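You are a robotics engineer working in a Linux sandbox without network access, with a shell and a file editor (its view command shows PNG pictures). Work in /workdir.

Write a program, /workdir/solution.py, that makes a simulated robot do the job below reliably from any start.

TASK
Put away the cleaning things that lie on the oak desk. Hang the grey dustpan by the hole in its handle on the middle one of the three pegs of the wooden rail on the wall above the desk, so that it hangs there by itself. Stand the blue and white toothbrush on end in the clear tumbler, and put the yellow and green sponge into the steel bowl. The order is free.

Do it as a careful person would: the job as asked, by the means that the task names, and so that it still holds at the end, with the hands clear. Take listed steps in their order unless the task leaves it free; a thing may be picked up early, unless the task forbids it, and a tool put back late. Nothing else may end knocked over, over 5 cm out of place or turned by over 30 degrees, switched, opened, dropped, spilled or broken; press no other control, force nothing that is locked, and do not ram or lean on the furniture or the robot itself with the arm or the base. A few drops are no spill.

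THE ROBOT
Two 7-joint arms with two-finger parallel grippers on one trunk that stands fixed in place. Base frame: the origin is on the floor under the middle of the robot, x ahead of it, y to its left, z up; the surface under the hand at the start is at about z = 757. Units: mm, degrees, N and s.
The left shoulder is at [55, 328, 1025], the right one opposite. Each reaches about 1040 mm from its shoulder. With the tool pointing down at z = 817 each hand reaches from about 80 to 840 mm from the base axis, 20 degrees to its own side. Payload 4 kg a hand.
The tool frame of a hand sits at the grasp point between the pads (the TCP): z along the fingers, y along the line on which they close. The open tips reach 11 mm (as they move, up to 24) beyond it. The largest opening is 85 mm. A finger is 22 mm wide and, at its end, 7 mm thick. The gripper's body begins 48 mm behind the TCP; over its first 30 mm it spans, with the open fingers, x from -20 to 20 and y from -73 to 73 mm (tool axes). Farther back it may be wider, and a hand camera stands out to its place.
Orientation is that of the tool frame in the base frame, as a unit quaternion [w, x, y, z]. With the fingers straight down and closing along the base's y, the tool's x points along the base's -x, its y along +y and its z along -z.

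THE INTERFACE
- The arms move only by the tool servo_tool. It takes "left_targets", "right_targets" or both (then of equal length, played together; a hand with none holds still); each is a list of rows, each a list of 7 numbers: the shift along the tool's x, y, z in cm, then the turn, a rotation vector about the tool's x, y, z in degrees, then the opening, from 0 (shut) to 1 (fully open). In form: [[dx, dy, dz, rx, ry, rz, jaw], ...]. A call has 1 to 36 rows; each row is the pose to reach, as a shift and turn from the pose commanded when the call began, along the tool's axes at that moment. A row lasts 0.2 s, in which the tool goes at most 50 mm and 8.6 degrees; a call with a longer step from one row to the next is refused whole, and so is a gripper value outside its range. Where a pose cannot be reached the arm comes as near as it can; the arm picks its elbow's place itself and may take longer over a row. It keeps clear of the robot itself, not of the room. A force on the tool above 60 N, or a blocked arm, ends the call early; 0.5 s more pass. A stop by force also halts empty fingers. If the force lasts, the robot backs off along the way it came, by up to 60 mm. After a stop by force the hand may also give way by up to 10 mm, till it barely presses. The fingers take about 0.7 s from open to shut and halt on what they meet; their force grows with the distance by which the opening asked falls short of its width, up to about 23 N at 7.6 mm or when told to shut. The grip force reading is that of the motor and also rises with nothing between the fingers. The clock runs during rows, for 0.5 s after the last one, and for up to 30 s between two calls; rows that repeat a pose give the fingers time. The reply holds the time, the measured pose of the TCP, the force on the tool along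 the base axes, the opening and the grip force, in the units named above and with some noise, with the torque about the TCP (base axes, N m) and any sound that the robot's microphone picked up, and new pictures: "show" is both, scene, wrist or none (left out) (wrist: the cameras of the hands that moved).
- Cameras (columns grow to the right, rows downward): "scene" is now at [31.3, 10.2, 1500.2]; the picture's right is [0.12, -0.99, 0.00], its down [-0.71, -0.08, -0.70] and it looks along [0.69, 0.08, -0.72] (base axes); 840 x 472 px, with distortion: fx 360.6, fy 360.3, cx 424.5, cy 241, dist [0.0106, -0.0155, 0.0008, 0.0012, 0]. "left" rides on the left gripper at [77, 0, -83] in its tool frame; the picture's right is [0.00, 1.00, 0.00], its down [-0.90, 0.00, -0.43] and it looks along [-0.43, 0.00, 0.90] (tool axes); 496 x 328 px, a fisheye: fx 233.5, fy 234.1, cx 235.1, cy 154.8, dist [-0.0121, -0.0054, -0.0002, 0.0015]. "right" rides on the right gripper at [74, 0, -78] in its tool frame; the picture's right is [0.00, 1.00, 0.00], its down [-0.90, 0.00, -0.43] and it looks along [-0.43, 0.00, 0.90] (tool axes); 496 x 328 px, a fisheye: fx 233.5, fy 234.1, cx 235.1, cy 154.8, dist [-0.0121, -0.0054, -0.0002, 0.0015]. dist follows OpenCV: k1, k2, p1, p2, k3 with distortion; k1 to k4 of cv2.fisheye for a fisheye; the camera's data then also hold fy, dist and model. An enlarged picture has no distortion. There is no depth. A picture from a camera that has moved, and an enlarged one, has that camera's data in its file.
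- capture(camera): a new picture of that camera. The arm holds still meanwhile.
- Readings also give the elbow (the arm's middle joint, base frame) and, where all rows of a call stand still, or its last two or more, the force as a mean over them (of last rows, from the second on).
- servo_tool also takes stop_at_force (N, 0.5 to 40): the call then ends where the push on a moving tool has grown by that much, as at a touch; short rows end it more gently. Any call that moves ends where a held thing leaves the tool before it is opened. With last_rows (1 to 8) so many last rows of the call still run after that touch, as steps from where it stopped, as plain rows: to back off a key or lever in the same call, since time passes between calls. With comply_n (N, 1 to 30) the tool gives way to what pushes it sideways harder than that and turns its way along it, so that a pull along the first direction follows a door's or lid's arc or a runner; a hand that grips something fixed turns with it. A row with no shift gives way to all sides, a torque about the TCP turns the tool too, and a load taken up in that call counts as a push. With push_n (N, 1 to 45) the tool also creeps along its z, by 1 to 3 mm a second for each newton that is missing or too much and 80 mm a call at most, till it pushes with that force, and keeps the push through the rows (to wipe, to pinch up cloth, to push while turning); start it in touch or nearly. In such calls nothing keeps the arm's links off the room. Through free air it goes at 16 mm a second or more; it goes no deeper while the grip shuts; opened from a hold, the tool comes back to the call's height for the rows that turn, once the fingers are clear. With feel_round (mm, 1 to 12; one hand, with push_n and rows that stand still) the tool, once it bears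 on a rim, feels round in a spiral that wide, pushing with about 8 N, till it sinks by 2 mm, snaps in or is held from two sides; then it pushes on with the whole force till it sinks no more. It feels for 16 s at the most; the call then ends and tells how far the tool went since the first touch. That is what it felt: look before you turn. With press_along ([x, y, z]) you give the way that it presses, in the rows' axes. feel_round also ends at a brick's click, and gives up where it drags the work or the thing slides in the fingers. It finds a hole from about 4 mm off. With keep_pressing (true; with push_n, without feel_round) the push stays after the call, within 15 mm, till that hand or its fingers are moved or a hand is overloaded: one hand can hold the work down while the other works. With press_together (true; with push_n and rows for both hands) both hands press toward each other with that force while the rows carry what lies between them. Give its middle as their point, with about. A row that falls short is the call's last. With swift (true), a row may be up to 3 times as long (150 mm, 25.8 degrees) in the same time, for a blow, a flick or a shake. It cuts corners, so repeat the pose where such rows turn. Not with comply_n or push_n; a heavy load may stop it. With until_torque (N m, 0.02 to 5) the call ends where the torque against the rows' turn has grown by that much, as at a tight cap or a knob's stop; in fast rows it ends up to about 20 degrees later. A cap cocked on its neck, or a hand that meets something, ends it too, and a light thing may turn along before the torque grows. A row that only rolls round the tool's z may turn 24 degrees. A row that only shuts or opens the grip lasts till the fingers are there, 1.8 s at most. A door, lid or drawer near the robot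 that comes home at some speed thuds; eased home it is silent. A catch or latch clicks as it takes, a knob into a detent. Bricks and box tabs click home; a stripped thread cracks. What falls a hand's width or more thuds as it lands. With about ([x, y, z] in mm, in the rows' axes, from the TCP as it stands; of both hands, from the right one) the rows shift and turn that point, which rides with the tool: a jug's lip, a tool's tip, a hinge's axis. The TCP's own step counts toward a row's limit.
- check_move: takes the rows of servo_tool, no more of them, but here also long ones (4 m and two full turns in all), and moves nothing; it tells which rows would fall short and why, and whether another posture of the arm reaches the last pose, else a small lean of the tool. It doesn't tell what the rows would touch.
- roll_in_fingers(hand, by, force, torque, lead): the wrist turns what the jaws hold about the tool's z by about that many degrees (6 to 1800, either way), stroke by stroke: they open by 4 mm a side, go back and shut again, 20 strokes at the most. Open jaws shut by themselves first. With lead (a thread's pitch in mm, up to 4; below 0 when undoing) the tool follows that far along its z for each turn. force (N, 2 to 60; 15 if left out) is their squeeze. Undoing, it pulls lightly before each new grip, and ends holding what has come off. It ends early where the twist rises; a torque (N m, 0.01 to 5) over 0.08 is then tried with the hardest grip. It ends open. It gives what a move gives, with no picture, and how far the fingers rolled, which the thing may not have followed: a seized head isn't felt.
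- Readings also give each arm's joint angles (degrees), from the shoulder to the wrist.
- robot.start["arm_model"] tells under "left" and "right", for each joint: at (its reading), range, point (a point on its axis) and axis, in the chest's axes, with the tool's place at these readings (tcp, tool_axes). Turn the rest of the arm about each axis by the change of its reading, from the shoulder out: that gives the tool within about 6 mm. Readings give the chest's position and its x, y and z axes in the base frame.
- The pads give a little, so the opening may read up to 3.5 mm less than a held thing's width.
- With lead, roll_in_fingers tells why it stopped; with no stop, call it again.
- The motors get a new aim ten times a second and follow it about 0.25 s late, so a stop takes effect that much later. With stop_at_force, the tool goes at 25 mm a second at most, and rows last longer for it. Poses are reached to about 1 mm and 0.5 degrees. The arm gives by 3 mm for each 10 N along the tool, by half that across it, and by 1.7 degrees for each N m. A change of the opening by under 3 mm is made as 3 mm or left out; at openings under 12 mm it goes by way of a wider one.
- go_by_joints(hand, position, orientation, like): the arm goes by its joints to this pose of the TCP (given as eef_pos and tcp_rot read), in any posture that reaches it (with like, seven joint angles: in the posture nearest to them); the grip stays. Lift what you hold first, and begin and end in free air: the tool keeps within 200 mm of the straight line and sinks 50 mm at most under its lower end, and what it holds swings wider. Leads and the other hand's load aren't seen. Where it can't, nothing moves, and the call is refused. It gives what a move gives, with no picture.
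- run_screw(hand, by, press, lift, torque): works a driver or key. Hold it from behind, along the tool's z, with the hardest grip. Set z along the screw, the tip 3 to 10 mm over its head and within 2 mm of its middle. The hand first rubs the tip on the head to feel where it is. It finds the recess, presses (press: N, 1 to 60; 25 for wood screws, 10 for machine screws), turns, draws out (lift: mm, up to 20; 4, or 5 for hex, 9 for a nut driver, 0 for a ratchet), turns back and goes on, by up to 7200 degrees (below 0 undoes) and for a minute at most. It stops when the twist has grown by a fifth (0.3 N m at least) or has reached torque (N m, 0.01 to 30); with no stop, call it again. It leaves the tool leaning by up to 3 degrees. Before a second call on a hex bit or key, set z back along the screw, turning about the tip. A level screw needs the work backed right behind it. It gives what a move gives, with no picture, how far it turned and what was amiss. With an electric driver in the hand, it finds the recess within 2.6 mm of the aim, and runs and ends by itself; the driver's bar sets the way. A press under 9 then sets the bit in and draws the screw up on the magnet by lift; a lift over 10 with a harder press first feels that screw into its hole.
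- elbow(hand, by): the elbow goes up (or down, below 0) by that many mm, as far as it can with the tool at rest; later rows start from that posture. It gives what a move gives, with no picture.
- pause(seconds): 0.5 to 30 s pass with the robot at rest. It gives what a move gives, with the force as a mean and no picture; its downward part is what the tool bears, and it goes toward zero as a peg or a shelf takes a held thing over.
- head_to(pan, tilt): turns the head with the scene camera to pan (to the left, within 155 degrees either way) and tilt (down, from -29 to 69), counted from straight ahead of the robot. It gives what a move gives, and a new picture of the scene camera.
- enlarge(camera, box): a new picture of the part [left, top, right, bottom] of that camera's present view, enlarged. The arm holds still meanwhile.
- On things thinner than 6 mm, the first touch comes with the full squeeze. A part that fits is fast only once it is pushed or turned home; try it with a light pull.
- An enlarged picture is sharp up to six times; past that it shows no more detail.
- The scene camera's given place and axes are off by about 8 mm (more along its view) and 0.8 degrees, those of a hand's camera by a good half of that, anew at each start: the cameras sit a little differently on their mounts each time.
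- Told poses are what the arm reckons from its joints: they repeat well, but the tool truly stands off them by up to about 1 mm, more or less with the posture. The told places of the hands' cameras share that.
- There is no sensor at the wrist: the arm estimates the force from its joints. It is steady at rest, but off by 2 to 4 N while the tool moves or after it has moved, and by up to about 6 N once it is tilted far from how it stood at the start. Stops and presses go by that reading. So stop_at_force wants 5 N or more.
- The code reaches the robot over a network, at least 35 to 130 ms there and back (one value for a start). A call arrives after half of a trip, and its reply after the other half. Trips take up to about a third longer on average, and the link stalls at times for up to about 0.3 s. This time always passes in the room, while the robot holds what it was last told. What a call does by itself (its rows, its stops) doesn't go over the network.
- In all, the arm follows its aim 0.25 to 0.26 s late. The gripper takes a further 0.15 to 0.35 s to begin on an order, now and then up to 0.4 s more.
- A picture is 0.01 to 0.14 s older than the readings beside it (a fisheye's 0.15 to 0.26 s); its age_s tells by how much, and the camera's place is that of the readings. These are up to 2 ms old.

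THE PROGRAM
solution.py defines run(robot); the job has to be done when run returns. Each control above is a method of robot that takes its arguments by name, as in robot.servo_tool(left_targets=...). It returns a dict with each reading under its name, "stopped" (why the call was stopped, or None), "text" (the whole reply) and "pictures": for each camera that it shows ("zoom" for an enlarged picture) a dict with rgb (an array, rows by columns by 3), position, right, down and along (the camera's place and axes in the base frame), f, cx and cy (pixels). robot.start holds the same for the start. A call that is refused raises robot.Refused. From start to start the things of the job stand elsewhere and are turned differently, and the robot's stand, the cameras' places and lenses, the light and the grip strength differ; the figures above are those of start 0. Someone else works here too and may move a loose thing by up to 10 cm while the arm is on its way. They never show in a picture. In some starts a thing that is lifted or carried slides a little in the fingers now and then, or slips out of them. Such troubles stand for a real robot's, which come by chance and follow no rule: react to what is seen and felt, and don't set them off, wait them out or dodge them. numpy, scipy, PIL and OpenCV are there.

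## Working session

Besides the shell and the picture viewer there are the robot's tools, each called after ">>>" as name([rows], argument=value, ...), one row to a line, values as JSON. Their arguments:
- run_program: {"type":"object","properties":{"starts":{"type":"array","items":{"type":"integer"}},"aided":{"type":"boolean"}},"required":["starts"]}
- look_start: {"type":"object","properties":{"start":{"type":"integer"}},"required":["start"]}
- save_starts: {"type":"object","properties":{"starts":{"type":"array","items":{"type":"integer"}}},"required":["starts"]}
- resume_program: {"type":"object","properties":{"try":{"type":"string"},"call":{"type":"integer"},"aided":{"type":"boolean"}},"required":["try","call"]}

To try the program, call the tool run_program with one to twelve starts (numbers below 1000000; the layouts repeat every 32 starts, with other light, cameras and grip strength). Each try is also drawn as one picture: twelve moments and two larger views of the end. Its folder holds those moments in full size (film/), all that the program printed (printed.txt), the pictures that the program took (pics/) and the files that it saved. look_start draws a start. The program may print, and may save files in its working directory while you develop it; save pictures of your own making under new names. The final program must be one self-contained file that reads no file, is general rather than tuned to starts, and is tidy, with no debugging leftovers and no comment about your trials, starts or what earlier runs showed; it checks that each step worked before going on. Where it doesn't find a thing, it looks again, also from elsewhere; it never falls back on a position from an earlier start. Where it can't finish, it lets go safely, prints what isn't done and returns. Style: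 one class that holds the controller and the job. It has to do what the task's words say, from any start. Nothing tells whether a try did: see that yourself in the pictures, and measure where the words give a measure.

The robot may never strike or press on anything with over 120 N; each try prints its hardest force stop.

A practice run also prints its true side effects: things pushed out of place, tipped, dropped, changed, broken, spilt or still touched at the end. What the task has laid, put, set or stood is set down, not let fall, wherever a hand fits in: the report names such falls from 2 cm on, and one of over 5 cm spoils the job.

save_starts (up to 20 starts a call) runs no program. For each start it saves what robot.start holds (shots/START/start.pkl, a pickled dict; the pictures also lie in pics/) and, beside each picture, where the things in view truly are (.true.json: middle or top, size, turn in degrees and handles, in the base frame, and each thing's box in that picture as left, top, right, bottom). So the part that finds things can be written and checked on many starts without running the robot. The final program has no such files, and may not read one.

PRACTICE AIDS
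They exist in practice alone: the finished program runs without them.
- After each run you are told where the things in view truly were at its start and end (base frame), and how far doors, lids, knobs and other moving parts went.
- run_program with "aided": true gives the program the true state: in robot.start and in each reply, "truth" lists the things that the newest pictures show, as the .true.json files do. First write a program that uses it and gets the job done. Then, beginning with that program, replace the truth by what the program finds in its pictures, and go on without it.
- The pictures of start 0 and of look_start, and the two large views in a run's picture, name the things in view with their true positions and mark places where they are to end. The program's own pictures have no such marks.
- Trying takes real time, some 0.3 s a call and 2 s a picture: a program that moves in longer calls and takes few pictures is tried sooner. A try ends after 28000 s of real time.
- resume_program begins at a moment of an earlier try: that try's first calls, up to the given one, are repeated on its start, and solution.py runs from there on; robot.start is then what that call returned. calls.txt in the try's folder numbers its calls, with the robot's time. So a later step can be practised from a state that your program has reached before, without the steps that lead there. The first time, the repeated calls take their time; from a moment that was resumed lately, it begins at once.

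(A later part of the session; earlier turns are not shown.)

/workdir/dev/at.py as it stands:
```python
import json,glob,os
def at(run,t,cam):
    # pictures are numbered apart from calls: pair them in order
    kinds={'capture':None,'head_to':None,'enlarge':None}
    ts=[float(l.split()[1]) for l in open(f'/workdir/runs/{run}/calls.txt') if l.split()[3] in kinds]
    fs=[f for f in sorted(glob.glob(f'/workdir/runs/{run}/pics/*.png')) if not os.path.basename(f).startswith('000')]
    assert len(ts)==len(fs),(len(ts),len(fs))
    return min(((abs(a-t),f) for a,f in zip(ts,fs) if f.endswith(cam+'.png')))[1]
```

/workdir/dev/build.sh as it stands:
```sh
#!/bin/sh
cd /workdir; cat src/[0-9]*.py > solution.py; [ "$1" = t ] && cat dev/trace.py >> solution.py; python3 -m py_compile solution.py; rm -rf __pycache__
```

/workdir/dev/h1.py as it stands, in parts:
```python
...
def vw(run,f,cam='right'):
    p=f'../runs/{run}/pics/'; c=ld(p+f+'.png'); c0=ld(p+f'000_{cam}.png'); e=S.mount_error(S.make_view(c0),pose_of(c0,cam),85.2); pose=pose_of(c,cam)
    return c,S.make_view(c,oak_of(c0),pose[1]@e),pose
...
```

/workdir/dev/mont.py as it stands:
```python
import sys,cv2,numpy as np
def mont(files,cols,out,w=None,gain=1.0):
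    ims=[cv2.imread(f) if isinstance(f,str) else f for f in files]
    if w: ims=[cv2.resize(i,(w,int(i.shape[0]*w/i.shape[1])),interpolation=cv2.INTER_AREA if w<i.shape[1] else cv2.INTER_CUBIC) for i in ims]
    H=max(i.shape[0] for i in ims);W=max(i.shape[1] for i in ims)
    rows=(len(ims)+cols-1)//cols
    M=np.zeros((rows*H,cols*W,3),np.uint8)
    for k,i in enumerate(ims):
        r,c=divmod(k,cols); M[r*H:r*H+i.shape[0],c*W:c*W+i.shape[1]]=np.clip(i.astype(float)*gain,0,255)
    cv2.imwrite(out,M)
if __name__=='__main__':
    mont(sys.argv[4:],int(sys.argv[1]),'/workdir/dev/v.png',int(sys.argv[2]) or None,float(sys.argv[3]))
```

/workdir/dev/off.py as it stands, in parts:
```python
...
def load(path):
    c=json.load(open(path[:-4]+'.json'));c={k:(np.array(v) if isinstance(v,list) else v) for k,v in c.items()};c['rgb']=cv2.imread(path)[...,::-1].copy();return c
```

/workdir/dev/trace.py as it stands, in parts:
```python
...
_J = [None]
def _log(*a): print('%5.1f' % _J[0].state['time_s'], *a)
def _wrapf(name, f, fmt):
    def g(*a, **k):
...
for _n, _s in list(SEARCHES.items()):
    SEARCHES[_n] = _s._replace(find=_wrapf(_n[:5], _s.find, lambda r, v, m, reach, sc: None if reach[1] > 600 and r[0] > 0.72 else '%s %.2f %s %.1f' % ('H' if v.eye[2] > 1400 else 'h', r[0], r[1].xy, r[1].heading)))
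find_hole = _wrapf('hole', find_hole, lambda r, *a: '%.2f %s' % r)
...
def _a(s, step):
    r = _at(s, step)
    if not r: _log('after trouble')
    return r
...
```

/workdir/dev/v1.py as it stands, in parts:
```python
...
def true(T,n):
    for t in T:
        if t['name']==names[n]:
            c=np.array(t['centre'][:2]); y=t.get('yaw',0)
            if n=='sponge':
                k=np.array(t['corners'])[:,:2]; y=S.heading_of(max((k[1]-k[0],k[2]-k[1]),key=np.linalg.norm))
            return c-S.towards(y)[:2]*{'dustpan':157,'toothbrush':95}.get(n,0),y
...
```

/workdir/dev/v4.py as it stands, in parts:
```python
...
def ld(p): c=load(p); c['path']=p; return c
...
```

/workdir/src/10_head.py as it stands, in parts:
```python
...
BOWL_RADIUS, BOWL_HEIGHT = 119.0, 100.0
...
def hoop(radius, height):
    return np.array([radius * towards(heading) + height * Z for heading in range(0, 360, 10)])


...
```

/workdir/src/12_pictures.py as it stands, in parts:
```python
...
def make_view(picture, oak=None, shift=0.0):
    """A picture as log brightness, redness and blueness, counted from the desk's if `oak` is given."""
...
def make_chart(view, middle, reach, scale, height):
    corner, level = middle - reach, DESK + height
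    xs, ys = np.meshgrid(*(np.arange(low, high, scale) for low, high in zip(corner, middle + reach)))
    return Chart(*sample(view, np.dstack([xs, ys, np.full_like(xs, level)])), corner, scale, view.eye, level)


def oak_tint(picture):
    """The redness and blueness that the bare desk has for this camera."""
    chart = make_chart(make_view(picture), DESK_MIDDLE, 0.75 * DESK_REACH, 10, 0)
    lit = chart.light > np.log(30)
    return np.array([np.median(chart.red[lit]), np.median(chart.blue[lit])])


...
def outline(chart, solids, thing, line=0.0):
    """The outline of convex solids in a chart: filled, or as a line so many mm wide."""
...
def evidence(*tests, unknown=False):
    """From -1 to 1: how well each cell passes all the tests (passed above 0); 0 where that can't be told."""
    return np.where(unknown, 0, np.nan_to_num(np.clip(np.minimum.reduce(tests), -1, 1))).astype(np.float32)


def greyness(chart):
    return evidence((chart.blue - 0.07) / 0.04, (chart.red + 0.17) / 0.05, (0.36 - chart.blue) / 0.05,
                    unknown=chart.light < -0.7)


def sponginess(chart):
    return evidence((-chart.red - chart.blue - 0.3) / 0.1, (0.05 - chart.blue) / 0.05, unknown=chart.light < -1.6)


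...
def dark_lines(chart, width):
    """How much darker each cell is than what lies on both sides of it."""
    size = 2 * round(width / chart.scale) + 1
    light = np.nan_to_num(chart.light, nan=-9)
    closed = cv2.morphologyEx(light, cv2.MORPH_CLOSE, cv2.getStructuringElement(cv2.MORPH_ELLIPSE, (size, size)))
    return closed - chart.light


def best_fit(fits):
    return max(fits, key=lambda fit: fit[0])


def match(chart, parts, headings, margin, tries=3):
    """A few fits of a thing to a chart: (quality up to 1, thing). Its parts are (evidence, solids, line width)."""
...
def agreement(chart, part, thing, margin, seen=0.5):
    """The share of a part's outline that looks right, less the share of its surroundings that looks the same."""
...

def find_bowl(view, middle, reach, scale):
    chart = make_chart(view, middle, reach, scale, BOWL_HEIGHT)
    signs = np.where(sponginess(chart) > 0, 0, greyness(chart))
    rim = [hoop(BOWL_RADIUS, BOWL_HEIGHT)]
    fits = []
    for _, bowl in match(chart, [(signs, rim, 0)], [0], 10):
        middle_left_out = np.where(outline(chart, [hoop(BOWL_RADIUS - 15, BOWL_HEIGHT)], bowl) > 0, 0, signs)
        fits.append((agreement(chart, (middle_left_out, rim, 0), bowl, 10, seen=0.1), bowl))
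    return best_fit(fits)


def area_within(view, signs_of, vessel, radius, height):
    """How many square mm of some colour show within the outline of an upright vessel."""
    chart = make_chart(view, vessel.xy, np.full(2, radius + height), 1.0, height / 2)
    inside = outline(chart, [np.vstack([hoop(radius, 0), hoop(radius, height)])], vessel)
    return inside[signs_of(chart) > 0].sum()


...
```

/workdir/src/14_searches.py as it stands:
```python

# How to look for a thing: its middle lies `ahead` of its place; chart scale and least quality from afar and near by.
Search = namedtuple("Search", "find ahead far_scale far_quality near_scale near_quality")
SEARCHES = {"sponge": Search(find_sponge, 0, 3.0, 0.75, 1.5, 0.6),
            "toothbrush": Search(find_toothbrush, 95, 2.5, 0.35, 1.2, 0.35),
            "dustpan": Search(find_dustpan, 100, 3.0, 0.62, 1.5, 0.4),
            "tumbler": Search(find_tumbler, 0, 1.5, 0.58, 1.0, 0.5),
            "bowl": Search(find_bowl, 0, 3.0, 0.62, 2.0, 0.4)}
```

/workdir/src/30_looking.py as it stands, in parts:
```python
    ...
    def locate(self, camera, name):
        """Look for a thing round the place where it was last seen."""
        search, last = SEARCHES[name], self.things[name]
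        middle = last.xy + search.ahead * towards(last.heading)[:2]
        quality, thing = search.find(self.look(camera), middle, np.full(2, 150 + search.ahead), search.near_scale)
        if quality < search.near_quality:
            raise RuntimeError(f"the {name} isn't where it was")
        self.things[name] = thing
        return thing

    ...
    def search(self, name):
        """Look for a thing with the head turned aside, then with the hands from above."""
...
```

View /workdir/dev/v.png

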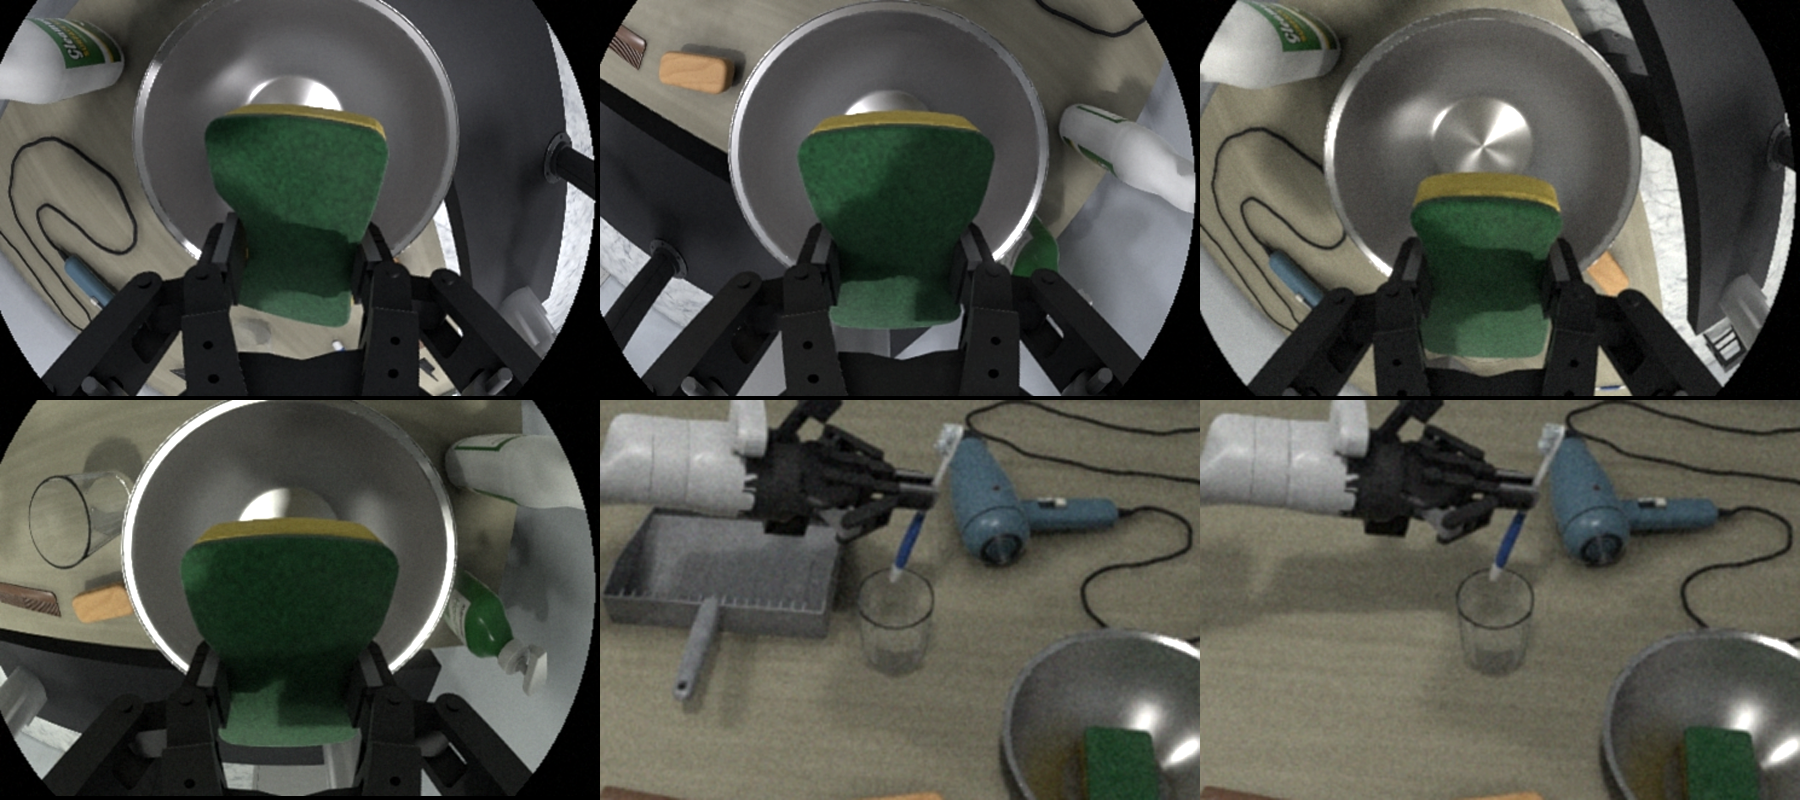

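```bash
cd /workdir/dev; cat > b2.py <<'E'
from h1 import *
from at import at
def fb(view,middle,reach,scale,R,w,thr):
    ch=S.make_chart(view,middle,reach,scale,100)
    br=S.dark_lines(ch._replace(light=-ch.light),w)
    signs=S.evidence((br-thr)/0.06,unknown=(ch.light<-1.3)|(S.sponginess(ch)>0))
    return S.match(ch,[(signs,[S.hoop(R,100)],2.0)],[0],8,tries=3)
def show(f,xy): return ' | '.join('%.2f %s'%(q,(t.xy-xy).round()) for q,t in sorted(f,key=lambda a:-a[0])[:2])
for R,w,thr in ((116,7,0.08),(117,7,0.05)):
  print(R,w,thr)
  for k in range(0,32,4):
    c=load(f'../shots/{k}/pics/000_scene.png'); T=json.load(open(f'../shots/{k}/pics/000_scene.true.json')); T=T if isinstance(T,list) else T['things']
    print(k,show(fb(S.make_view(c,S.oak_tint(c)),S.DESK_MIDDLE,S.DESK_REACH,2,R,w,thr),true(T,'bowl')[0]))
  for run,t,cam,xy in (('013_start16',40.5,'right',(309,-238)),('013_start16',258.7,'right',(309,-238)),('012_start6',38.6,'right',(400,-230)),('012_start6',40.1,'right',(400,-230)),('013_start2',42.5,'right',(350,-230)),('012_start7',43.1,'right',(350,-330)),('013_start12',39.3,'left',(400,-180)),('013_start26',45.3,'right',(400,-280))):
    c,v,p=vw(run,os.path.basename(at(run,t,cam))[:-4],cam); xy=np.array(xy,float); print(run,show(fb(v,xy+[20,-30],np.full(2,200.),1.5,R,w,thr),xy))
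E
python3 b2.py
```

```text
116 7 0.08
0 0.52 [  2. -11.] | 0.10 [406. 904.]
4 0.61 [-8.  1.] | 0.16 [-133.  -45.]
8 0.57 [-1. 10.] | 0.14 [ 139. -356.]
12 0.55 [ 9. -1.] | 0.14 [ -16. -296.]
16 0.46 [-11.  18.] | 0.17 [-48. 456.]
20 0.59 [ 5. -1.] | 0.12 [409. 888.]
24 0.53 [-17.   3.] | 0.11 [223. 928.]
28 0.49 [ -7. -12.] | 0.11 [360. 881.]
013_start16 0.46 [-2. -4.] | 0.24 [ 187. -127.]
013_start16 0.55 [2. 1.] | -0.00 [-158.  -58.]
012_start6 0.37 [-4.  3.] | 0.09 [-56.  80.]
012_start6 0.33 [-4.  3.] | 0.03 [-42.  86.]
013_start2 0.50 [-1.  2.] | 0.03 [212. -86.]
012_start7 0.43 [0. 5.] | -0.25 [ -96. -146.]
013_start12 0.35 [-1.  2.] | 0.07 [ -31. -220.]
013_start26 0.49 [0. 2.] | -0.20 [-174.  139.]
117 7 0.05
0 0.54 [  2. -11.] | 0.09 [-115.  -66.]
4 0.58 [-9.  2.] | 0.15 [-135.  -44.]
8 0.58 [0. 9.] | 0.11 [ 136. -353.]
12 0.56 [8. 0.] | 0.15 [ -31. -262.]
16 0.39 [-10.  18.] | 0.15 [ 179. -104.]
20 0.55 [ 5. -2.] | 0.12 [406. 888.]
24 0.52 [-17.   2.] | 0.11 [-114.  -67.]
28 0.55 [ -7. -11.] | 0.19 [ 19. 917.]
013_start16 0.34 [-2. -3.] | 0.17 [ 188. -126.]
013_start16 0.49 [1. 1.] | 0.04 [-125.  -88.]
012_start6 0.31 [-4.  4.] | 0.02 [-56.  81.]
012_start6 0.27 [-4.  4.] | 0.19 [-152.   55.]
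013_start2 0.48 [-2.  1.] | -0.00 [213. -85.]
012_start7 0.36 [ 0. -0.] | -0.30 [ -94. -160.]
013_start12 0.34 [-2.  2.] | 0.05 [ -32. -220.]
013_start26 0.39 [2. 2.] | 0.14 [-68. -25.]
```

```bash
cd /workdir && python3 - <<'E'
p='src/12_pictures.py'; s=open(p).read()
a=s.index('def find_bowl'); b=s.index('def area_within')
s=s[:a]+'''def find_bowl(view, middle, reach, scale):
    chart = make_chart(view, middle, reach, scale, BOWL_HEIGHT)
    hidden = (chart.light < -1.3) | (sponginess(chart) > 0)
    shine = evidence((dark_lines(chart._replace(light=-chart.light), 7) - 0.08) / 0.06, unknown=hidden)
    fits = []
    for quality, bowl in match(chart, [(shine, [hoop(BOWL_RADIUS - 3, BOWL_HEIGHT)], 2.0)], [0], 8):
        within = outline(chart, [hoop(BOWL_RADIUS - 15, BOWL_HEIGHT)], bowl) > 0
        wall = np.where(hidden | within, 0, greyness(chart)), [hoop(BOWL_RADIUS, BOWL_HEIGHT)], 0
        fits.append(((quality + agreement(chart, wall, bowl, 10, seen=0.1)) / 2, bowl))
    return best_fit(fits)


'''+s[b:]
open(p,'w').write(s)
p='src/14_searches.py'; s=open(p).read()
s=s.replace("Search(find_bowl, 0, 3.0, 0.62, 2.0, 0.4)","Search(find_bowl, 0, 2.0, 0.45, 1.5, 0.35)")
open(p,'w').write(s)
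p='src/30_looking.py'; s=open(p).read()
s=s.replace('''        if quality < search.near_quality:
''','''        as_expected = np.linalg.norm(thing.xy - last.xy) < 10
        if quality < search.near_quality * (0.5 if as_expected else 1):
''')
open(p,'w').write(s)
p='dev/trace.py'; s=open(p).read()
s=s.replace("def _log(*a): print('%5.1f' % _J[0].state['time_s'], *a)","def _log(*a):\n    with open('trace.txt', 'a') as f: print('%5.1f' % _J[0].state['time_s'], *a, file=f)")
s=s.replace("r[0] > 0.72","r[0] > 0.6").replace("if not r: _log('after trouble')","if not r: _log('after trouble'); print('  at', s.state['time_s'])")
open(p,'w').write(s)
E
cd dev; cat > b1.py <<'E'
from h1 import *
from at import at
def all_fits(v,m,r,sc,xy):
    g=S.find_bowl.__globals__; old=g['best_fit']; g['best_fit']=lambda f:f; f=S.find_bowl(v,m,r,sc); g['best_fit']=old
    f=sorted(f,key=lambda a:-a[0]); return '%.2f %s (%.2f)'%(f[0][0],(f[0][1].xy-xy).round(),max([q for q,t in f[1:] if np.linalg.norm(t.xy-f[0][1].xy)>20],default=0))
for k in range(32):
    c=load(f'../shots/{k}/pics/000_scene.png'); T=json.load(open(f'../shots/{k}/pics/000_scene.true.json')); T=T if isinstance(T,list) else T['things']
    print(all_fits(S.make_view(c,S.oak_tint(c)),S.DESK_MIDDLE,S.DESK_REACH,2,true(T,'bowl')[0]),end='; ')
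print()
for run,t,xy in (('012_start7',81,(350,-330)),('013_start12',82,(400,-180)),('013_start12',277,(400,-180))):
    print(all_fits(S.make_view(ld(at(run,t,'scene')),S.oak_tint(ld(f'../runs/{run}/pics/000_scene.png'))),S.DESK_MIDDLE,S.DESK_REACH,2,xy))
for run,t,cam,xy in (('013_start16',40.5,'right',(309,-238)),('013_start16',258.7,'right',(309,-238)),('012_start6',38.6,'right',(400,-230)),('012_start6',40.1,'right',(400,-230)),('013_start2',42.5,'right',(350,-230)),('012_start7',43.1,'right',(350,-330)),('013_start12',39.3,'left',(400,-180)),('013_start26',45.3,'right',(400,-280))):
    c,v,p=vw(run,os.path.basename(at(run,t,cam))[:-4],cam); xy=np.array(xy,float); print(run,all_fits(v,xy+[20,-30],np.full(2,150.),1.5,xy))
E
python3 b1.py; cd ..; dev/build.sh t
```

```text
0.67 [  2. -11.] (0.04); 0.68 [ 8. -1.] (0.03); 0.72 [-3. 21.] (0.06); 0.60 [-7. -5.] (-0.03); 0.77 [-8.  1.] (0.08); 0.68 [ 2. -1.] (0.07); 0.68 [-7.  5.] (0.10); 0.69 [ -6. -15.] (-0.11); 0.73 [-1. 10.] (0.03); 0.58 [ 5. -7.] (0.08); 0.69 [-13.  -6.] (-0.04); 0.68 [-1. -6.] (-0.02); 0.71 [ 9. -1.] (-0.03); 0.70 [ 7. -1.] (0.09); 0.75 [-14.   1.] (-0.13); 0.71 [0. 4.] (-0.02); 0.66 [-11.  18.] (0.13); 0.70 [-7.  5.] (0.01); 0.70 [6. 9.] (0.06); 0.69 [-11.   2.] (-0.03); 0.75 [ 5. -1.] (0.00); 0.76 [-12.  -3.] (0.07); 0.74 [-11.  -4.] (0.14); 0.71 [10. 13.] (0.02); 0.68 [-17.   3.] (0.01); 0.67 [ 1. -3.] (-0.02); 0.66 [-2. -5.] (0.08); 0.72 [-3.  0.] (-0.50); 0.70 [ -7. -12.] (0.05); 0.65 [-4.  3.] (0.06); 0.47 [-19.  15.] (-0.06); 0.70 [-14.   6.] (-0.02); 
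0.56 [  1. -15.] (-0.13)
0.53 [ 7. -2.] (-0.11)
0.54 [ 8. -3.] (-0.06)
013_start16 0.53 [-2. -4.] (-0.22)
013_start16 0.62 [2. 2.] (-0.50)
012_start6 0.49 [-5.  3.] (-0.14)
012_start6 0.41 [-4.  2.] (-0.14)
013_start2 0.70 [-1.  1.] (-0.08)
012_start7 0.54 [-1.  3.] (0.02)
013_start12 0.57 [-0.  1.] (-0.01)
013_start26 0.61 [-0.  2.] (0.03)
```

```bash
cd /workdir; ls; cat dev/build.sh; wc -l src/*.py; cat src/10_head.py src/14_searches.py src/15_init.py
```

```text
dev
pics
runs
shots
solution.py
src
start0
#!/bin/sh
cd /workdir; cat src/[0-9]*.py > solution.py; [ "$1" = t ] && cat dev/trace.py >> solution.py; python3 -m py_compile solution.py; rm -rf __pycache__
  161 src/10_head.py
  249 src/12_pictures.py
   62 src/13_wall.py
    9 src/14_searches.py
   23 src/15_init.py
  213 src/20_motion.py
  111 src/30_looking.py
  321 src/40_job.py
    3 src/90_run.py
 1152 total
"""Put the sponge into the bowl, stand the toothbrush in the tumbler and hang up the dustpan.

Lengths are mm and angles degrees, in the base frame. A pose is (position, rotation matrix).
"""
from collections import namedtuple
from itertools import product

import cv2
import numpy as np
from scipy import ndimage
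from scipy.spatial import KDTree
from scipy.spatial.transform import Rotation

X, Y, Z = np.eye(3)
DESK = 757.0
DESK_MIDDLE, DESK_REACH = np.array([590.0, 60.0]), np.array([390.0, 640.0])

# The arms: shoulders, lengths of upper arm, forearm and hand, and the sense of each joint.
SHOULDER = {"left": np.array([60.0, 329.0, 1025.0]), "right": np.array([60.0, -329.0, 1025.0])}
UPPER_ARM, FOREARM, HAND = 420.8, 314.4, 309.5
SENSE = {"left": np.array([-1, 1, 1, 1, 1, 1, 1]), "right": np.array([1, 1, -1, 1, -1, 1, -1])}
REST = {"left": np.array([400.0, 470.0, 1130.0]), "right": np.array([400.0, -310.0, 1130.0])}
OTHER = {"left": "right", "right": "left"}
FULL_OPENING = 85.0
HAND_CAMERA = np.array([75.0, 0.0, -80.0])
HOVER = 60.0  # how far over its grasp a hand stops to look
ROUNDS = 10

# The things. The dustpan is measured from its hole, the toothbrush from the end of its handle.
SPONGE_SIZES = (90.0, 60.0, 32.0), (90.0, 32.0, 60.0)  # lying flat, or on its edge
BOWL_RADIUS, BOWL_HEIGHT = 119.0, 100.0
TUMBLER_RADIUS, TUMBLER_HEIGHT, TUMBLER_FLOOR = 38.5, 92.0, 10.0
BRUSH_BLUE, BRUSH_HEAD, BRUSH_LENGTH = (22.0, 92.0), 158.0, 190.0
PAN_TIP, PAN_BACK, PAN_LIP, PAN_HALF = -14.5, 112.0, 328.0, 122.0
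HANDLE_HEIGHT, HANDLE_WIDTH = 49.0, 21.5
RAIL_LENGTH, RAIL_HEIGHT, RAIL_DEPTH = 330.0, 46.0, 16.0
HANDLE_END = ((-6, 10.8), (3.3, 10.5), (6.6, 9.7), (9.6, 6.8), (13.6, 1.6), (13.6, 0))  # past the hole, half width
PEG_LENGTH, PEG_WIDTH, PEG_RISE = 68.0, 3.6, 7.0

# What a hand has to keep clear of: (middle ahead, half length, half width, height, rounding).
PRISMS = {"bowl": [(0, 0, 0, BOWL_HEIGHT, BOWL_RADIUS)],
          "tumbler": [(0, 0, 0, TUMBLER_HEIGHT, TUMBLER_RADIUS + 1)],
          "toothbrush": [(BRUSH_LENGTH / 2, BRUSH_LENGTH / 2, 0, 17, 7)],
          "standing toothbrush": [(45, 45, 0, 180, 25)],
          "dustpan": [((PAN_BACK + PAN_LIP) / 2, (PAN_LIP - PAN_BACK) / 2, PAN_HALF, 64, 0),
                      (PAN_BACK / 2, PAN_BACK / 2, 0, 62, HANDLE_WIDTH / 2 + 2)]}

# A thing on the desk; a picture with its camera; a picture laid out on a level plane.
Thing = namedtuple("Thing", "xy heading size", defaults=(0.0, None))
View = namedtuple("View", "tint eye axes focus centre angles radii")
Chart = namedtuple("Chart", "light red blue corner scale eye level")


def unit(vector):
    return np.asarray(vector, float) / np.linalg.norm(vector)


def turn(axis, degrees):
    return Rotation.from_rotvec(unit(axis) * np.radians(degrees)).as_matrix()


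def towards(heading, dip=0.0):
    heading, dip = np.radians([heading, dip])
    return np.array([np.cos(heading) * np.cos(dip), np.sin(heading) * np.cos(dip), -np.sin(dip)])


def heading_of(vector):
    return np.degrees(np.arctan2(vector[1], vector[0]))


def wrap(degrees, period=360.0):
    return (degrees + period / 2) % period - period / 2


def aim(fingers, camera_side):
    """The tool's rotation with its z along `fingers` and its x toward `camera_side`."""
    z = unit(fingers)
    x = unit(camera_side - np.dot(camera_side, z) * z)
    return np.column_stack([x, np.cross(z, x), z])


def above_desk(xy, height):
    return np.array([xy[0], xy[1], DESK + height])


def looking_down(position):
    return [(position, aim(-Z, towards(heading))) for heading in range(0, 360, 30)]


def raised(pose, by):
    return pose[0] + by * Z, pose[1]


def moved(pose, along):
    """The pose shifted along its own axes."""
    return pose[0] + pose[1] @ along, pose[1]


def bend(pose, other):
    """The turn from one pose to another, as a rotation vector in the first one's axes."""
    return Rotation.from_matrix(pose[1].T @ other[1]).as_rotvec(degrees=True)


def steps(poses, step, spin):
    """Poses along a way through the given ones, at most `step` and `spin` apart, and closer at both ends."""
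    turns = [bend(a, b) for a, b in zip(poses, poses[1:])]
    lengths = [max(np.linalg.norm(b[0] - a[0]) / step, np.linalg.norm(t) / spin, 1e-6)
               for a, b, t in zip(poses, poses[1:], turns)]
    pace = np.ones(int(np.ceil(sum(lengths))) + 2)
    pace[[0, -1]] = 0.5
    path = []
    for mark in np.interp(np.cumsum(pace) / pace.sum(), np.cumsum([0, *lengths]) / sum(lengths), range(len(poses))):
        i = min(int(mark), len(turns) - 1)
        path.append((poses[i][0] + (mark - i) * (poses[i + 1][0] - poses[i][0]),
                     poses[i][1] @ Rotation.from_rotvec((mark - i) * turns[i], degrees=True).as_matrix()))
    return path


def tip_reach(opening):
    """How far the finger tips stand beyond the TCP at this opening."""
    return 24.0 - 13.0 * (max(opening - 10.0, 0.0) / 75.0) ** 2


def block(xs, ys, zs):
    return np.array(list(product(xs, ys, zs)), float)


def hoop(radius, height):
    return np.array([radius * towards(heading) + height * Z for heading in range(0, 360, 10)])


def rod(start, end, width, height):
    return np.array([(x, *(towards(h)[:2] * width / 2 + (0, height))) for x in (start, end) for h in range(0, 360, 45)])


def placed(points, thing):
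    """Points given in a thing's own axes, in the base frame."""
    return points @ turn(Z, thing.heading).T + above_desk(thing.xy, 0)


PAN_BODY = np.vstack([block((PAN_BACK, PAN_BACK + 48), (-PAN_HALF, PAN_HALF), (0, 50)),
                      block((PAN_LIP,), (-PAN_HALF, PAN_HALF), (0, 4))])
PAN_HANDLE = np.vstack([rod(-5, PAN_BACK - 35, HANDLE_WIDTH, HANDLE_HEIGHT), rod(PAN_TIP, 0, 4, HANDLE_HEIGHT)])



PEG_AXES = aim(towards(0, PEG_RISE), Z)  # z runs along a peg toward the wall
PAN_POSTURE = {"flips": [True], "swivels": [-30]}  # leaves the right wrist room to roll the dustpan up

# Where a thing is taken, and the points that it then takes up in the tool's axes.
BRUSH_GRIP, PAN_GRIP = 115.0, 76.0
BRUSH_FOOT = np.array([-BRUSH_GRIP, 0.0, 20.0])
NO_LOAD = np.empty((0, 3))
SPONGE_LOAD = block((-50, 0, 50), (-30, 30), (24,))
BRUSH_LOAD = BRUSH_FOOT + block(np.linspace(0, BRUSH_LENGTH, 9), (0,), (0,))
PAN_LOAD = (PAN_GRIP, 0, HANDLE_HEIGHT) - np.vstack([
    block((PAN_BACK, PAN_LIP), np.linspace(-PAN_HALF, PAN_HALF, 15), (2,)),
    block(np.linspace(PAN_BACK, PAN_LIP, 13), (-PAN_HALF, PAN_HALF), (2,)),
    block((PAN_BACK, PAN_BACK + 48), np.linspace(-PAN_HALF, PAN_HALF, 9), (55,)),
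    block(np.linspace(PAN_TIP, PAN_BACK, 7), (-10, 10), (HANDLE_HEIGHT - 7,))])


# How to look for a thing: its middle lies `ahead` of its place; chart scale and least quality from afar and near by.
Search = namedtuple("Search", "find ahead far_scale far_quality near_scale near_quality")
SEARCHES = {"sponge": Search(find_sponge, 0, 3.0, 0.75, 1.5, 0.6),
            "toothbrush": Search(find_toothbrush, 95, 2.5, 0.35, 1.2, 0.35),
            "dustpan": Search(find_dustpan, 100, 3.0, 0.62, 1.5, 0.4),
            "tumbler": Search(find_tumbler, 0, 1.5, 0.58, 1.0, 0.5),
            "bowl": Search(find_bowl, 0, 2.0, 0.45, 1.5, 0.35)}


class Tidier:
    """The controller and the job. A step that goes wrong raises RuntimeError and is begun anew."""

    def __init__(self, robot):
        self.robot = robot
        self.state = dict(robot.start)
        self.limits = np.array(robot.start["arm_model"]["left"]["range"], float)
        self.opening = dict.fromkeys(SHOULDER, FULL_OPENING)
        self.load = dict.fromkeys(SHOULDER, NO_LOAD)
        self.taken_from = {}
        pictures = robot.start["pictures"]
        self.oak = {camera: oak_tint(picture) for camera, picture in pictures.items()}
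        self.lens = {hand: (make_view(pictures[hand]), self.pose(hand)) for hand in SHOULDER}
        self.mount = {hand: mount_error(*self.lens[hand], self.width(hand)) for hand in SHOULDER}
        self.head_error = None
        self.things = {}
        self.clutter = None
        self.wall = 900.0
        self.peg_tip = None
        self.hole_level = 0.0
        self.done = set()
```

```bash
cd /workdir; cat src/12_pictures.py src/13_wall.py
```

```text
# ---------------------------------------------------------------------- pictures

def make_view(picture, oak=None, shift=0.0):
    """A picture as log brightness, redness and blueness, counted from the desk's if `oak` is given."""
    logs = np.log(cv2.GaussianBlur(np.asarray(picture["rgb"], np.float32), (0, 0), 0.8) + 4)
    tint = np.dstack([logs.mean(axis=2), logs[..., 0] - logs[..., 1], logs[..., 2] - logs[..., 1]])
    if oak is not None:
        tint[..., 1:] -= oak
        desk = np.abs(tint[..., 1:]).max(axis=2) < 0.04
        tint[..., 0] -= np.median(tint[desk, 0] if desk.mean() > 0.02 else tint[..., 0])
    k = picture.get("dist", np.zeros(5))
    if picture.get("model") == "fisheye":
        angles = np.linspace(0, 1.07, 400)
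        radii = angles * np.polyval([k[3], k[2], k[1], k[0], 1], angles ** 2)
    else:
        angles = np.linspace(0, 0.98, 400)
        radii = np.tan(angles) * np.polyval([k[4], k[1], k[0], 1], np.tan(angles) ** 2)
    return View(tint, np.array(picture["position"]) + shift, np.array([picture[n] for n in ("right", "down", "along")]),
                np.array([picture["f"], picture.get("fy", picture["f"])]), np.array([picture["cx"], picture["cy"]]),
                angles, radii)


def project(view, points):
    """The pixels at which the points show; far out of the picture for those beyond the lens's field."""
    local = (points - view.eye) @ view.axes.T
    off = np.linalg.norm(local[..., :2], axis=-1, keepdims=True) + 1e-9
    radius = np.interp(np.arctan2(off, local[..., 2:]), view.angles, view.radii, right=9.0)
    return view.centre + view.focus * local[..., :2] / off * radius


def sight(view, pixel):
    """The direction in which a pixel looks."""
    flat = (pixel - view.centre) / view.focus
    radius = np.linalg.norm(flat) + 1e-9
    angle = np.interp(radius, view.radii, view.angles)
    return np.r_[flat / radius * np.sin(angle), np.cos(angle)] @ view.axes


def sample(view, points):
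    """Brightness, redness and blueness at a grid of points; NaN where the picture doesn't show them."""
    pixels = project(view, points).astype(np.float32)
    return np.moveaxis(cv2.remap(view.tint, pixels, None, cv2.INTER_LINEAR, borderValue=(np.nan,) * 3), -1, 0)


def make_chart(view, middle, reach, scale, height):
    corner, level = middle - reach, DESK + height
    xs, ys = np.meshgrid(*(np.arange(low, high, scale) for low, high in zip(corner, middle + reach)))
    return Chart(*sample(view, np.dstack([xs, ys, np.full_like(xs, level)])), corner, scale, view.eye, level)


def oak_tint(picture):
    """The redness and blueness that the bare desk has for this camera."""
    chart = make_chart(make_view(picture), DESK_MIDDLE, 0.75 * DESK_REACH, 10, 0)
    lit = chart.light > np.log(30)
    return np.array([np.median(chart.red[lit]), np.median(chart.blue[lit])])


def chart_middle(chart):
    return chart.corner + chart.scale * (np.array(chart.light.shape[::-1]) // 2)


def chart_pixels(chart, points):
    """Where points at any height show in a chart."""
    stretch = (chart.eye[2] - chart.level) / np.maximum(chart.eye[2] - points[:, 2:], 10)
    return (chart.eye[:2] + (points[:, :2] - chart.eye[:2]) * stretch - chart.corner) / chart.scale


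def outline(chart, solids, thing, line=0.0):
    """The outline of convex solids in a chart: filled, or as a line so many mm wide."""
    mask = np.zeros(chart.light.shape, np.float32)
    for solid in solids:
        hull = cv2.convexHull(np.round(chart_pixels(chart, placed(solid, thing)) * 16).astype(np.int32))
        if line:
            cv2.polylines(mask, [hull], True, 1, max(1, round(line / chart.scale)), shift=4)
        else:
            cv2.fillConvexPoly(mask, hull, 1, shift=4)
    return mask


def fringe(mask, pixels):
    size = 2 * round(pixels) + 1
    return cv2.dilate(mask, cv2.getStructuringElement(cv2.MORPH_ELLIPSE, (size, size))) - mask


def evidence(*tests, unknown=False):
    """From -1 to 1: how well each cell passes all the tests (passed above 0); 0 where that can't be told."""
    return np.where(unknown, 0, np.nan_to_num(np.clip(np.minimum.reduce(tests), -1, 1))).astype(np.float32)


def greyness(chart):
    return evidence((chart.blue - 0.07) / 0.04, (chart.red + 0.17) / 0.05, (0.36 - chart.blue) / 0.05,
                    unknown=chart.light < -0.7)


def sponginess(chart):
    return evidence((-chart.red - chart.blue - 0.3) / 0.1, (0.05 - chart.blue) / 0.05, unknown=chart.light < -1.6)


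def blueness(chart):
    return evidence((chart.blue + 0.5 * chart.red - 0.24) / 0.05, unknown=chart.light < -1.5)


def dark_lines(chart, width):
    """How much darker each cell is than what lies on both sides of it."""
    size = 2 * round(width / chart.scale) + 1
    light = np.nan_to_num(chart.light, nan=-9)
    closed = cv2.morphologyEx(light, cv2.MORPH_CLOSE, cv2.getStructuringElement(cv2.MORPH_ELLIPSE, (size, size)))
    return closed - chart.light


def best_fit(fits):
    return max(fits, key=lambda fit: fit[0])


def match(chart, parts, headings, margin, tries=3):
    """A few fits of a thing to a chart: (quality up to 1, thing). Its parts are (evidence, solids, line width)."""
    rows, columns = chart.light.shape
    best, best_heading = np.full((rows, columns), -np.inf), np.zeros((rows, columns))
    for heading in headings:
        total = 0
        for signs, solids, line in parts:
            mask = outline(chart, solids, Thing(chart_middle(chart), heading), line)
            around = fringe(mask, margin / chart.scale)
            kernel = mask / mask.sum() - 0.6 * around / around.sum()
            left, top, width, height = cv2.boundingRect(np.uint8(kernel != 0))
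            reach = np.abs([[left - columns // 2, top - rows // 2],
                            [left + width - 1 - columns // 2, top + height - 1 - rows // 2]]).max(axis=0)
            kernel = cv2.getRectSubPix(kernel, (2 * reach + 1).tolist(), (columns // 2, rows // 2))
            total = total + cv2.filter2D(signs, -1, kernel, borderType=cv2.BORDER_CONSTANT)
        best_heading[total > best] = heading
        best = np.maximum(best, total)
    peaks = np.argwhere(best == ndimage.maximum_filter(best, round(60 / chart.scale)))
    fits = []
    for row, column in sorted(peaks, key=lambda peak: -best[tuple(peak)])[:tries]:
        first = Thing(chart.corner + chart.scale * np.array([column, row]), best_heading[row, column])
        thing = settle(chart, parts, first, len(headings) > 1)
        shares = [agreement(chart, part, thing, margin) for part in parts]
        fits.append((min(shares[0], np.mean(shares)), thing))
    return fits


def settle(chart, parts, thing, turning):
    """Shift and turn a thing by ever smaller steps till its outline takes in the most evidence."""
    def score(trial):
        return sum(np.vdot(signs, outline(chart, solids, trial, line)) for signs, solids, line in parts)

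    span = np.vstack([solid for _, solids, _ in parts for solid in solids])[:, 0]
    moves = [((1, 0), 0), ((0, 1), 0)] + [((0, 0), 1), ((0, -span.mean() / 100), 1)] * turning
    high = score(thing)
    for step in chart.scale * np.array([4, 2, 1, 0.5]):
        for _ in range(12):
            trials = [Thing(thing.xy + size * turn(Z, thing.heading)[:2, :2] @ shift,
                            thing.heading + np.degrees(size / 100) * spin)
                      for shift, spin in moves for size in (-step, step)]
            scores = [score(trial) for trial in trials]
            if max(scores) <= high:
                break
            high, thing = max(scores), trials[np.argmax(scores)]
    return thing._replace(heading=wrap(thing.heading))


def agreement(chart, part, thing, margin, seen=0.5):
    """The share of a part's outline that looks right, less the share of its surroundings that looks the same."""
    signs, solids, line = part
    mask = outline(chart, solids, thing, line)
    near = mask + fringe(mask, 1)
    around = fringe(near, margin / chart.scale)
    known, right = signs != 0, signs > 0
    whole = outline(chart, solids, thing._replace(xy=chart_middle(chart)), line).sum()
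    return (mask[right].sum() / max(mask[known].sum(), seen * whole)
            - around[right].sum() / max(around[known].sum(), 1))


def find_sponge(view, middle, reach, scale):
    chart = make_chart(view, middle, reach, scale, 30)
    signs = sponginess(chart)
    fits = []
    for size, bias in zip(SPONGE_SIZES, (0, -0.04)):
        solids = [block(*[(-side / 2, side / 2) for side in size[:2]], (0, size[2]))]
        quality, thing = best_fit(match(chart, [(signs, solids, 0)], range(0, 180, 15), 10))
        inside = outline(chart, solids, thing) > 0.5
        yellow = np.mean((chart.blue[inside] < -0.35) & (chart.red[inside] > -0.15))
        white = np.mean(greyness(chart)[fringe(np.float32(inside), 25 / scale) + inside > 0] > 0)
        fits.append((quality + bias + min(yellow, 0.05) - 0.3 * white, thing._replace(size=size)))
    return best_fit(fits)


def find_toothbrush(view, middle, reach, scale):
    chart = make_chart(view, middle, reach, scale, 7)
    white = evidence((chart.blue - 0.05) / 0.04, (0.3 - chart.blue) / 0.05, (chart.light + 0.3) / 0.1,
                     unknown=chart.light < -1.0)
    whites = [rod(0, BRUSH_BLUE[0], 10, 5), rod(BRUSH_BLUE[1], BRUSH_HEAD, 8, 6), rod(BRUSH_HEAD, BRUSH_LENGTH, 13, 9)]
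    parts = [(blueness(chart), [rod(*BRUSH_BLUE, 11, 5)], 0), (white, whites, 0)]
    return best_fit(match(chart, parts, range(0, 360, 6), 8))


def find_dustpan(view, middle, reach, scale):
    chart = make_chart(view, middle, reach, scale, 45)
    signs = np.where(chart.light > 0.75, -1, greyness(chart))
    quality, pan = best_fit(match(chart, [(signs, [PAN_BODY], 0), (signs, [PAN_HANDLE], 0)], range(0, 360, 6), 12))
    end = above_desk(pan.xy, HANDLE_HEIGHT), aim(-Z, -towards(pan.heading))
    if np.linalg.norm(view.eye - end[0]) < 250:
        sharpness, hole = find_hole(view, end, np.zeros(3))
        if sharpness > 0.25:
            pan = pan._replace(xy=moved(end, hole)[0][:2])
    return quality, pan


def find_tumbler(view, middle, reach, scale):
    chart = make_chart(view, middle, reach, scale, TUMBLER_HEIGHT)
    signs = evidence((dark_lines(chart, 4.5) - 0.06) / 0.05, unknown=chart.light < -1.3)
    return best_fit(match(chart, [(signs, [hoop(TUMBLER_RADIUS, TUMBLER_HEIGHT)], 1.0)], [0], 7, tries=5))


def find_bowl(view, middle, reach, scale):
    chart = make_chart(view, middle, reach, scale, BOWL_HEIGHT)
    hidden = (chart.light < -1.3) | (sponginess(chart) > 0)
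    shine = evidence((dark_lines(chart._replace(light=-chart.light), 7) - 0.08) / 0.06, unknown=hidden)
    fits = []
    for quality, bowl in match(chart, [(shine, [hoop(BOWL_RADIUS - 3, BOWL_HEIGHT)], 2.0)], [0], 8):
        within = outline(chart, [hoop(BOWL_RADIUS - 15, BOWL_HEIGHT)], bowl) > 0
        wall = np.where(hidden | within, 0, greyness(chart)), [hoop(BOWL_RADIUS, BOWL_HEIGHT)], 0
        fits.append(((quality + agreement(chart, wall, bowl, 10, seen=0.1)) / 2, bowl))
    return best_fit(fits)


def area_within(view, signs_of, vessel, radius, height):
    """How many square mm of some colour show within the outline of an upright vessel."""
    chart = make_chart(view, vessel.xy, np.full(2, radius + height), 1.0, height / 2)
    inside = outline(chart, [np.vstack([hoop(radius, 0), hoop(radius, height)])], vessel)
    return inside[signs_of(chart) > 0].sum()


def mount_error(view, pose, opening):
    """How far a hand camera sits off its told place, in the tool's axes, from the edges of the open pads."""
    half, tip = opening / 2, tip_reach(opening)
    edges = ([((x, half, tip), (0, -0.7, 0.7)) for x in np.linspace(-9, 9, 8)]
             + [((-11, half, tip - back), (-0.9, -0.5, 0)) for back in np.linspace(3, 22, 8)]
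             + [((11, half + out, tip), (0.7, 0, 0.7)) for out in np.linspace(1, 6, 6)])
    points, outward = np.moveaxis(np.vstack([edges, np.multiply(edges, (1, -1, 1))]), 1, 0)
    error = np.zeros(3)
    for step, reach in ((1.0, 12), (0.25, 5)):
        trials = error + step * block(*[range(-reach, reach + 1)] * 3)
        outside, inside = (sample(view, pose[0] + (points + side * outward - trials[:, None]) @ pose[1].T)[0]
                           for side in (1, -1))
        error = trials[np.argmax(np.clip(np.nan_to_num(outside - inside), -0.2, 0.6).mean(axis=1))]
    return error



def pane(middle, across, up, reach, scale):
    """A grid of points round `middle` on the plane that two directions span."""
    us, vs = np.meshgrid(*(np.arange(-half, half, scale) for half in reach))
    return middle + us[..., None] * across + vs[..., None] * up


def warmth(view, points):
    """About 1 where a view shows the rail's wood, 0 for the desk and -1 for anything grey."""
    _, red, blue = sample(view, points)
    return np.clip((red - blue - 0.02) / 0.22, -1, 1)


def find_rail(view, middle, reach, scale):
    """(quality, middle of the rail's face); its distance follows from its length."""
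    points = pane(middle, Y, Z, reach, scale)
    fits = [(0.0, middle)]
    for contour in cv2.findContours(np.uint8(warmth(view, points) > 0), cv2.RETR_EXTERNAL, cv2.CHAIN_APPROX_NONE)[0]:
        (column, row), sides, _ = cv2.minAreaRect(contour)
        length, height = scale * max(sides), scale * min(sides)
        if 0.5 < length / RAIL_LENGTH < 2 and height > 0:
            misfit = abs(height / length * RAIL_LENGTH / RAIL_HEIGHT - 1.1)
            seen = points[0, 0] + scale * (column * Y + row * Z)
            fits.append((cv2.contourArea(contour) / np.prod(sides) - misfit,
                         view.eye + (seen - view.eye) * RAIL_LENGTH / length))
    return best_fit(fits)


def find_peg_tip(view, middle):
    """(quality, direction from the camera) of a peg's tip: a grey disc with wood all round."""
    scale = 0.2
    points = pane(middle, Y, Z, (16, 16), scale)
    radii = scale * np.hypot(*np.mgrid[-20:21, -20:21])
    disc, ring = radii < PEG_WIDTH / 2, (radii >= PEG_WIDTH / 2) & (radii < PEG_WIDTH)
    scores = cv2.filter2D(np.nan_to_num(warmth(view, points)), -1, ring / ring.sum() - disc / disc.sum()) / 2
    peaks, _ = ndimage.label(scores > scores.max() - 0.1)
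    return scores.max(), unit(points[peaks == peaks.flat[scores.argmax()]].mean(axis=0) - view.eye)


def crossing(eyes, lines):
    """The point nearest to all the lines of sight, and how far it is from the farthest."""
    squares = np.array([np.eye(3) - np.outer(line, line) for line in lines])
    point = np.linalg.solve(squares.sum(axis=0), np.einsum("nij,nj->i", squares, eyes))
    return point, np.linalg.norm(np.einsum("nij,nj->ni", squares, point - eyes), axis=1).max()


def find_hole(view, pose, hole):
    """(quality, the dustpan's hole in the axes of a pose), from the outline of the handle's end near `hole`."""
    corners = np.c_[HANDLE_END, np.zeros(len(HANDLE_END))]
    edges = [(point, np.cross(Z, unit(b - a))) for a, b in zip(corners, corners[1:])
             for point in np.linspace(a, b, int(np.linalg.norm(b - a) / 1.5) + 2)[1:-1]]
    points, outward = np.moveaxis(np.vstack([edges, np.multiply(edges, (1, -1, 1))]), 1, 0)
    for step, reach, side in ((1.0, (18, 7, 7), 1.2), (0.3, (5, 4, 5), 0.5), (0.1, (4, 3, 5), 0.3)):
        trials = hole + step * block(*[range(-n, n + 1) for n in reach]) * (1, 1, 3)
        outside, inside = (warmth(view, pose[0] + (points + way * outward + trials[:, None]) @ pose[1].T)
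                           for way in (side, -side))
        scores = np.nan_to_num(outside - inside).mean(axis=1) / 2
        hole = trials[scores > scores.max() - 0.01].mean(axis=0)
        if side > 1:
            quality = scores.max()
    return quality, hole
```

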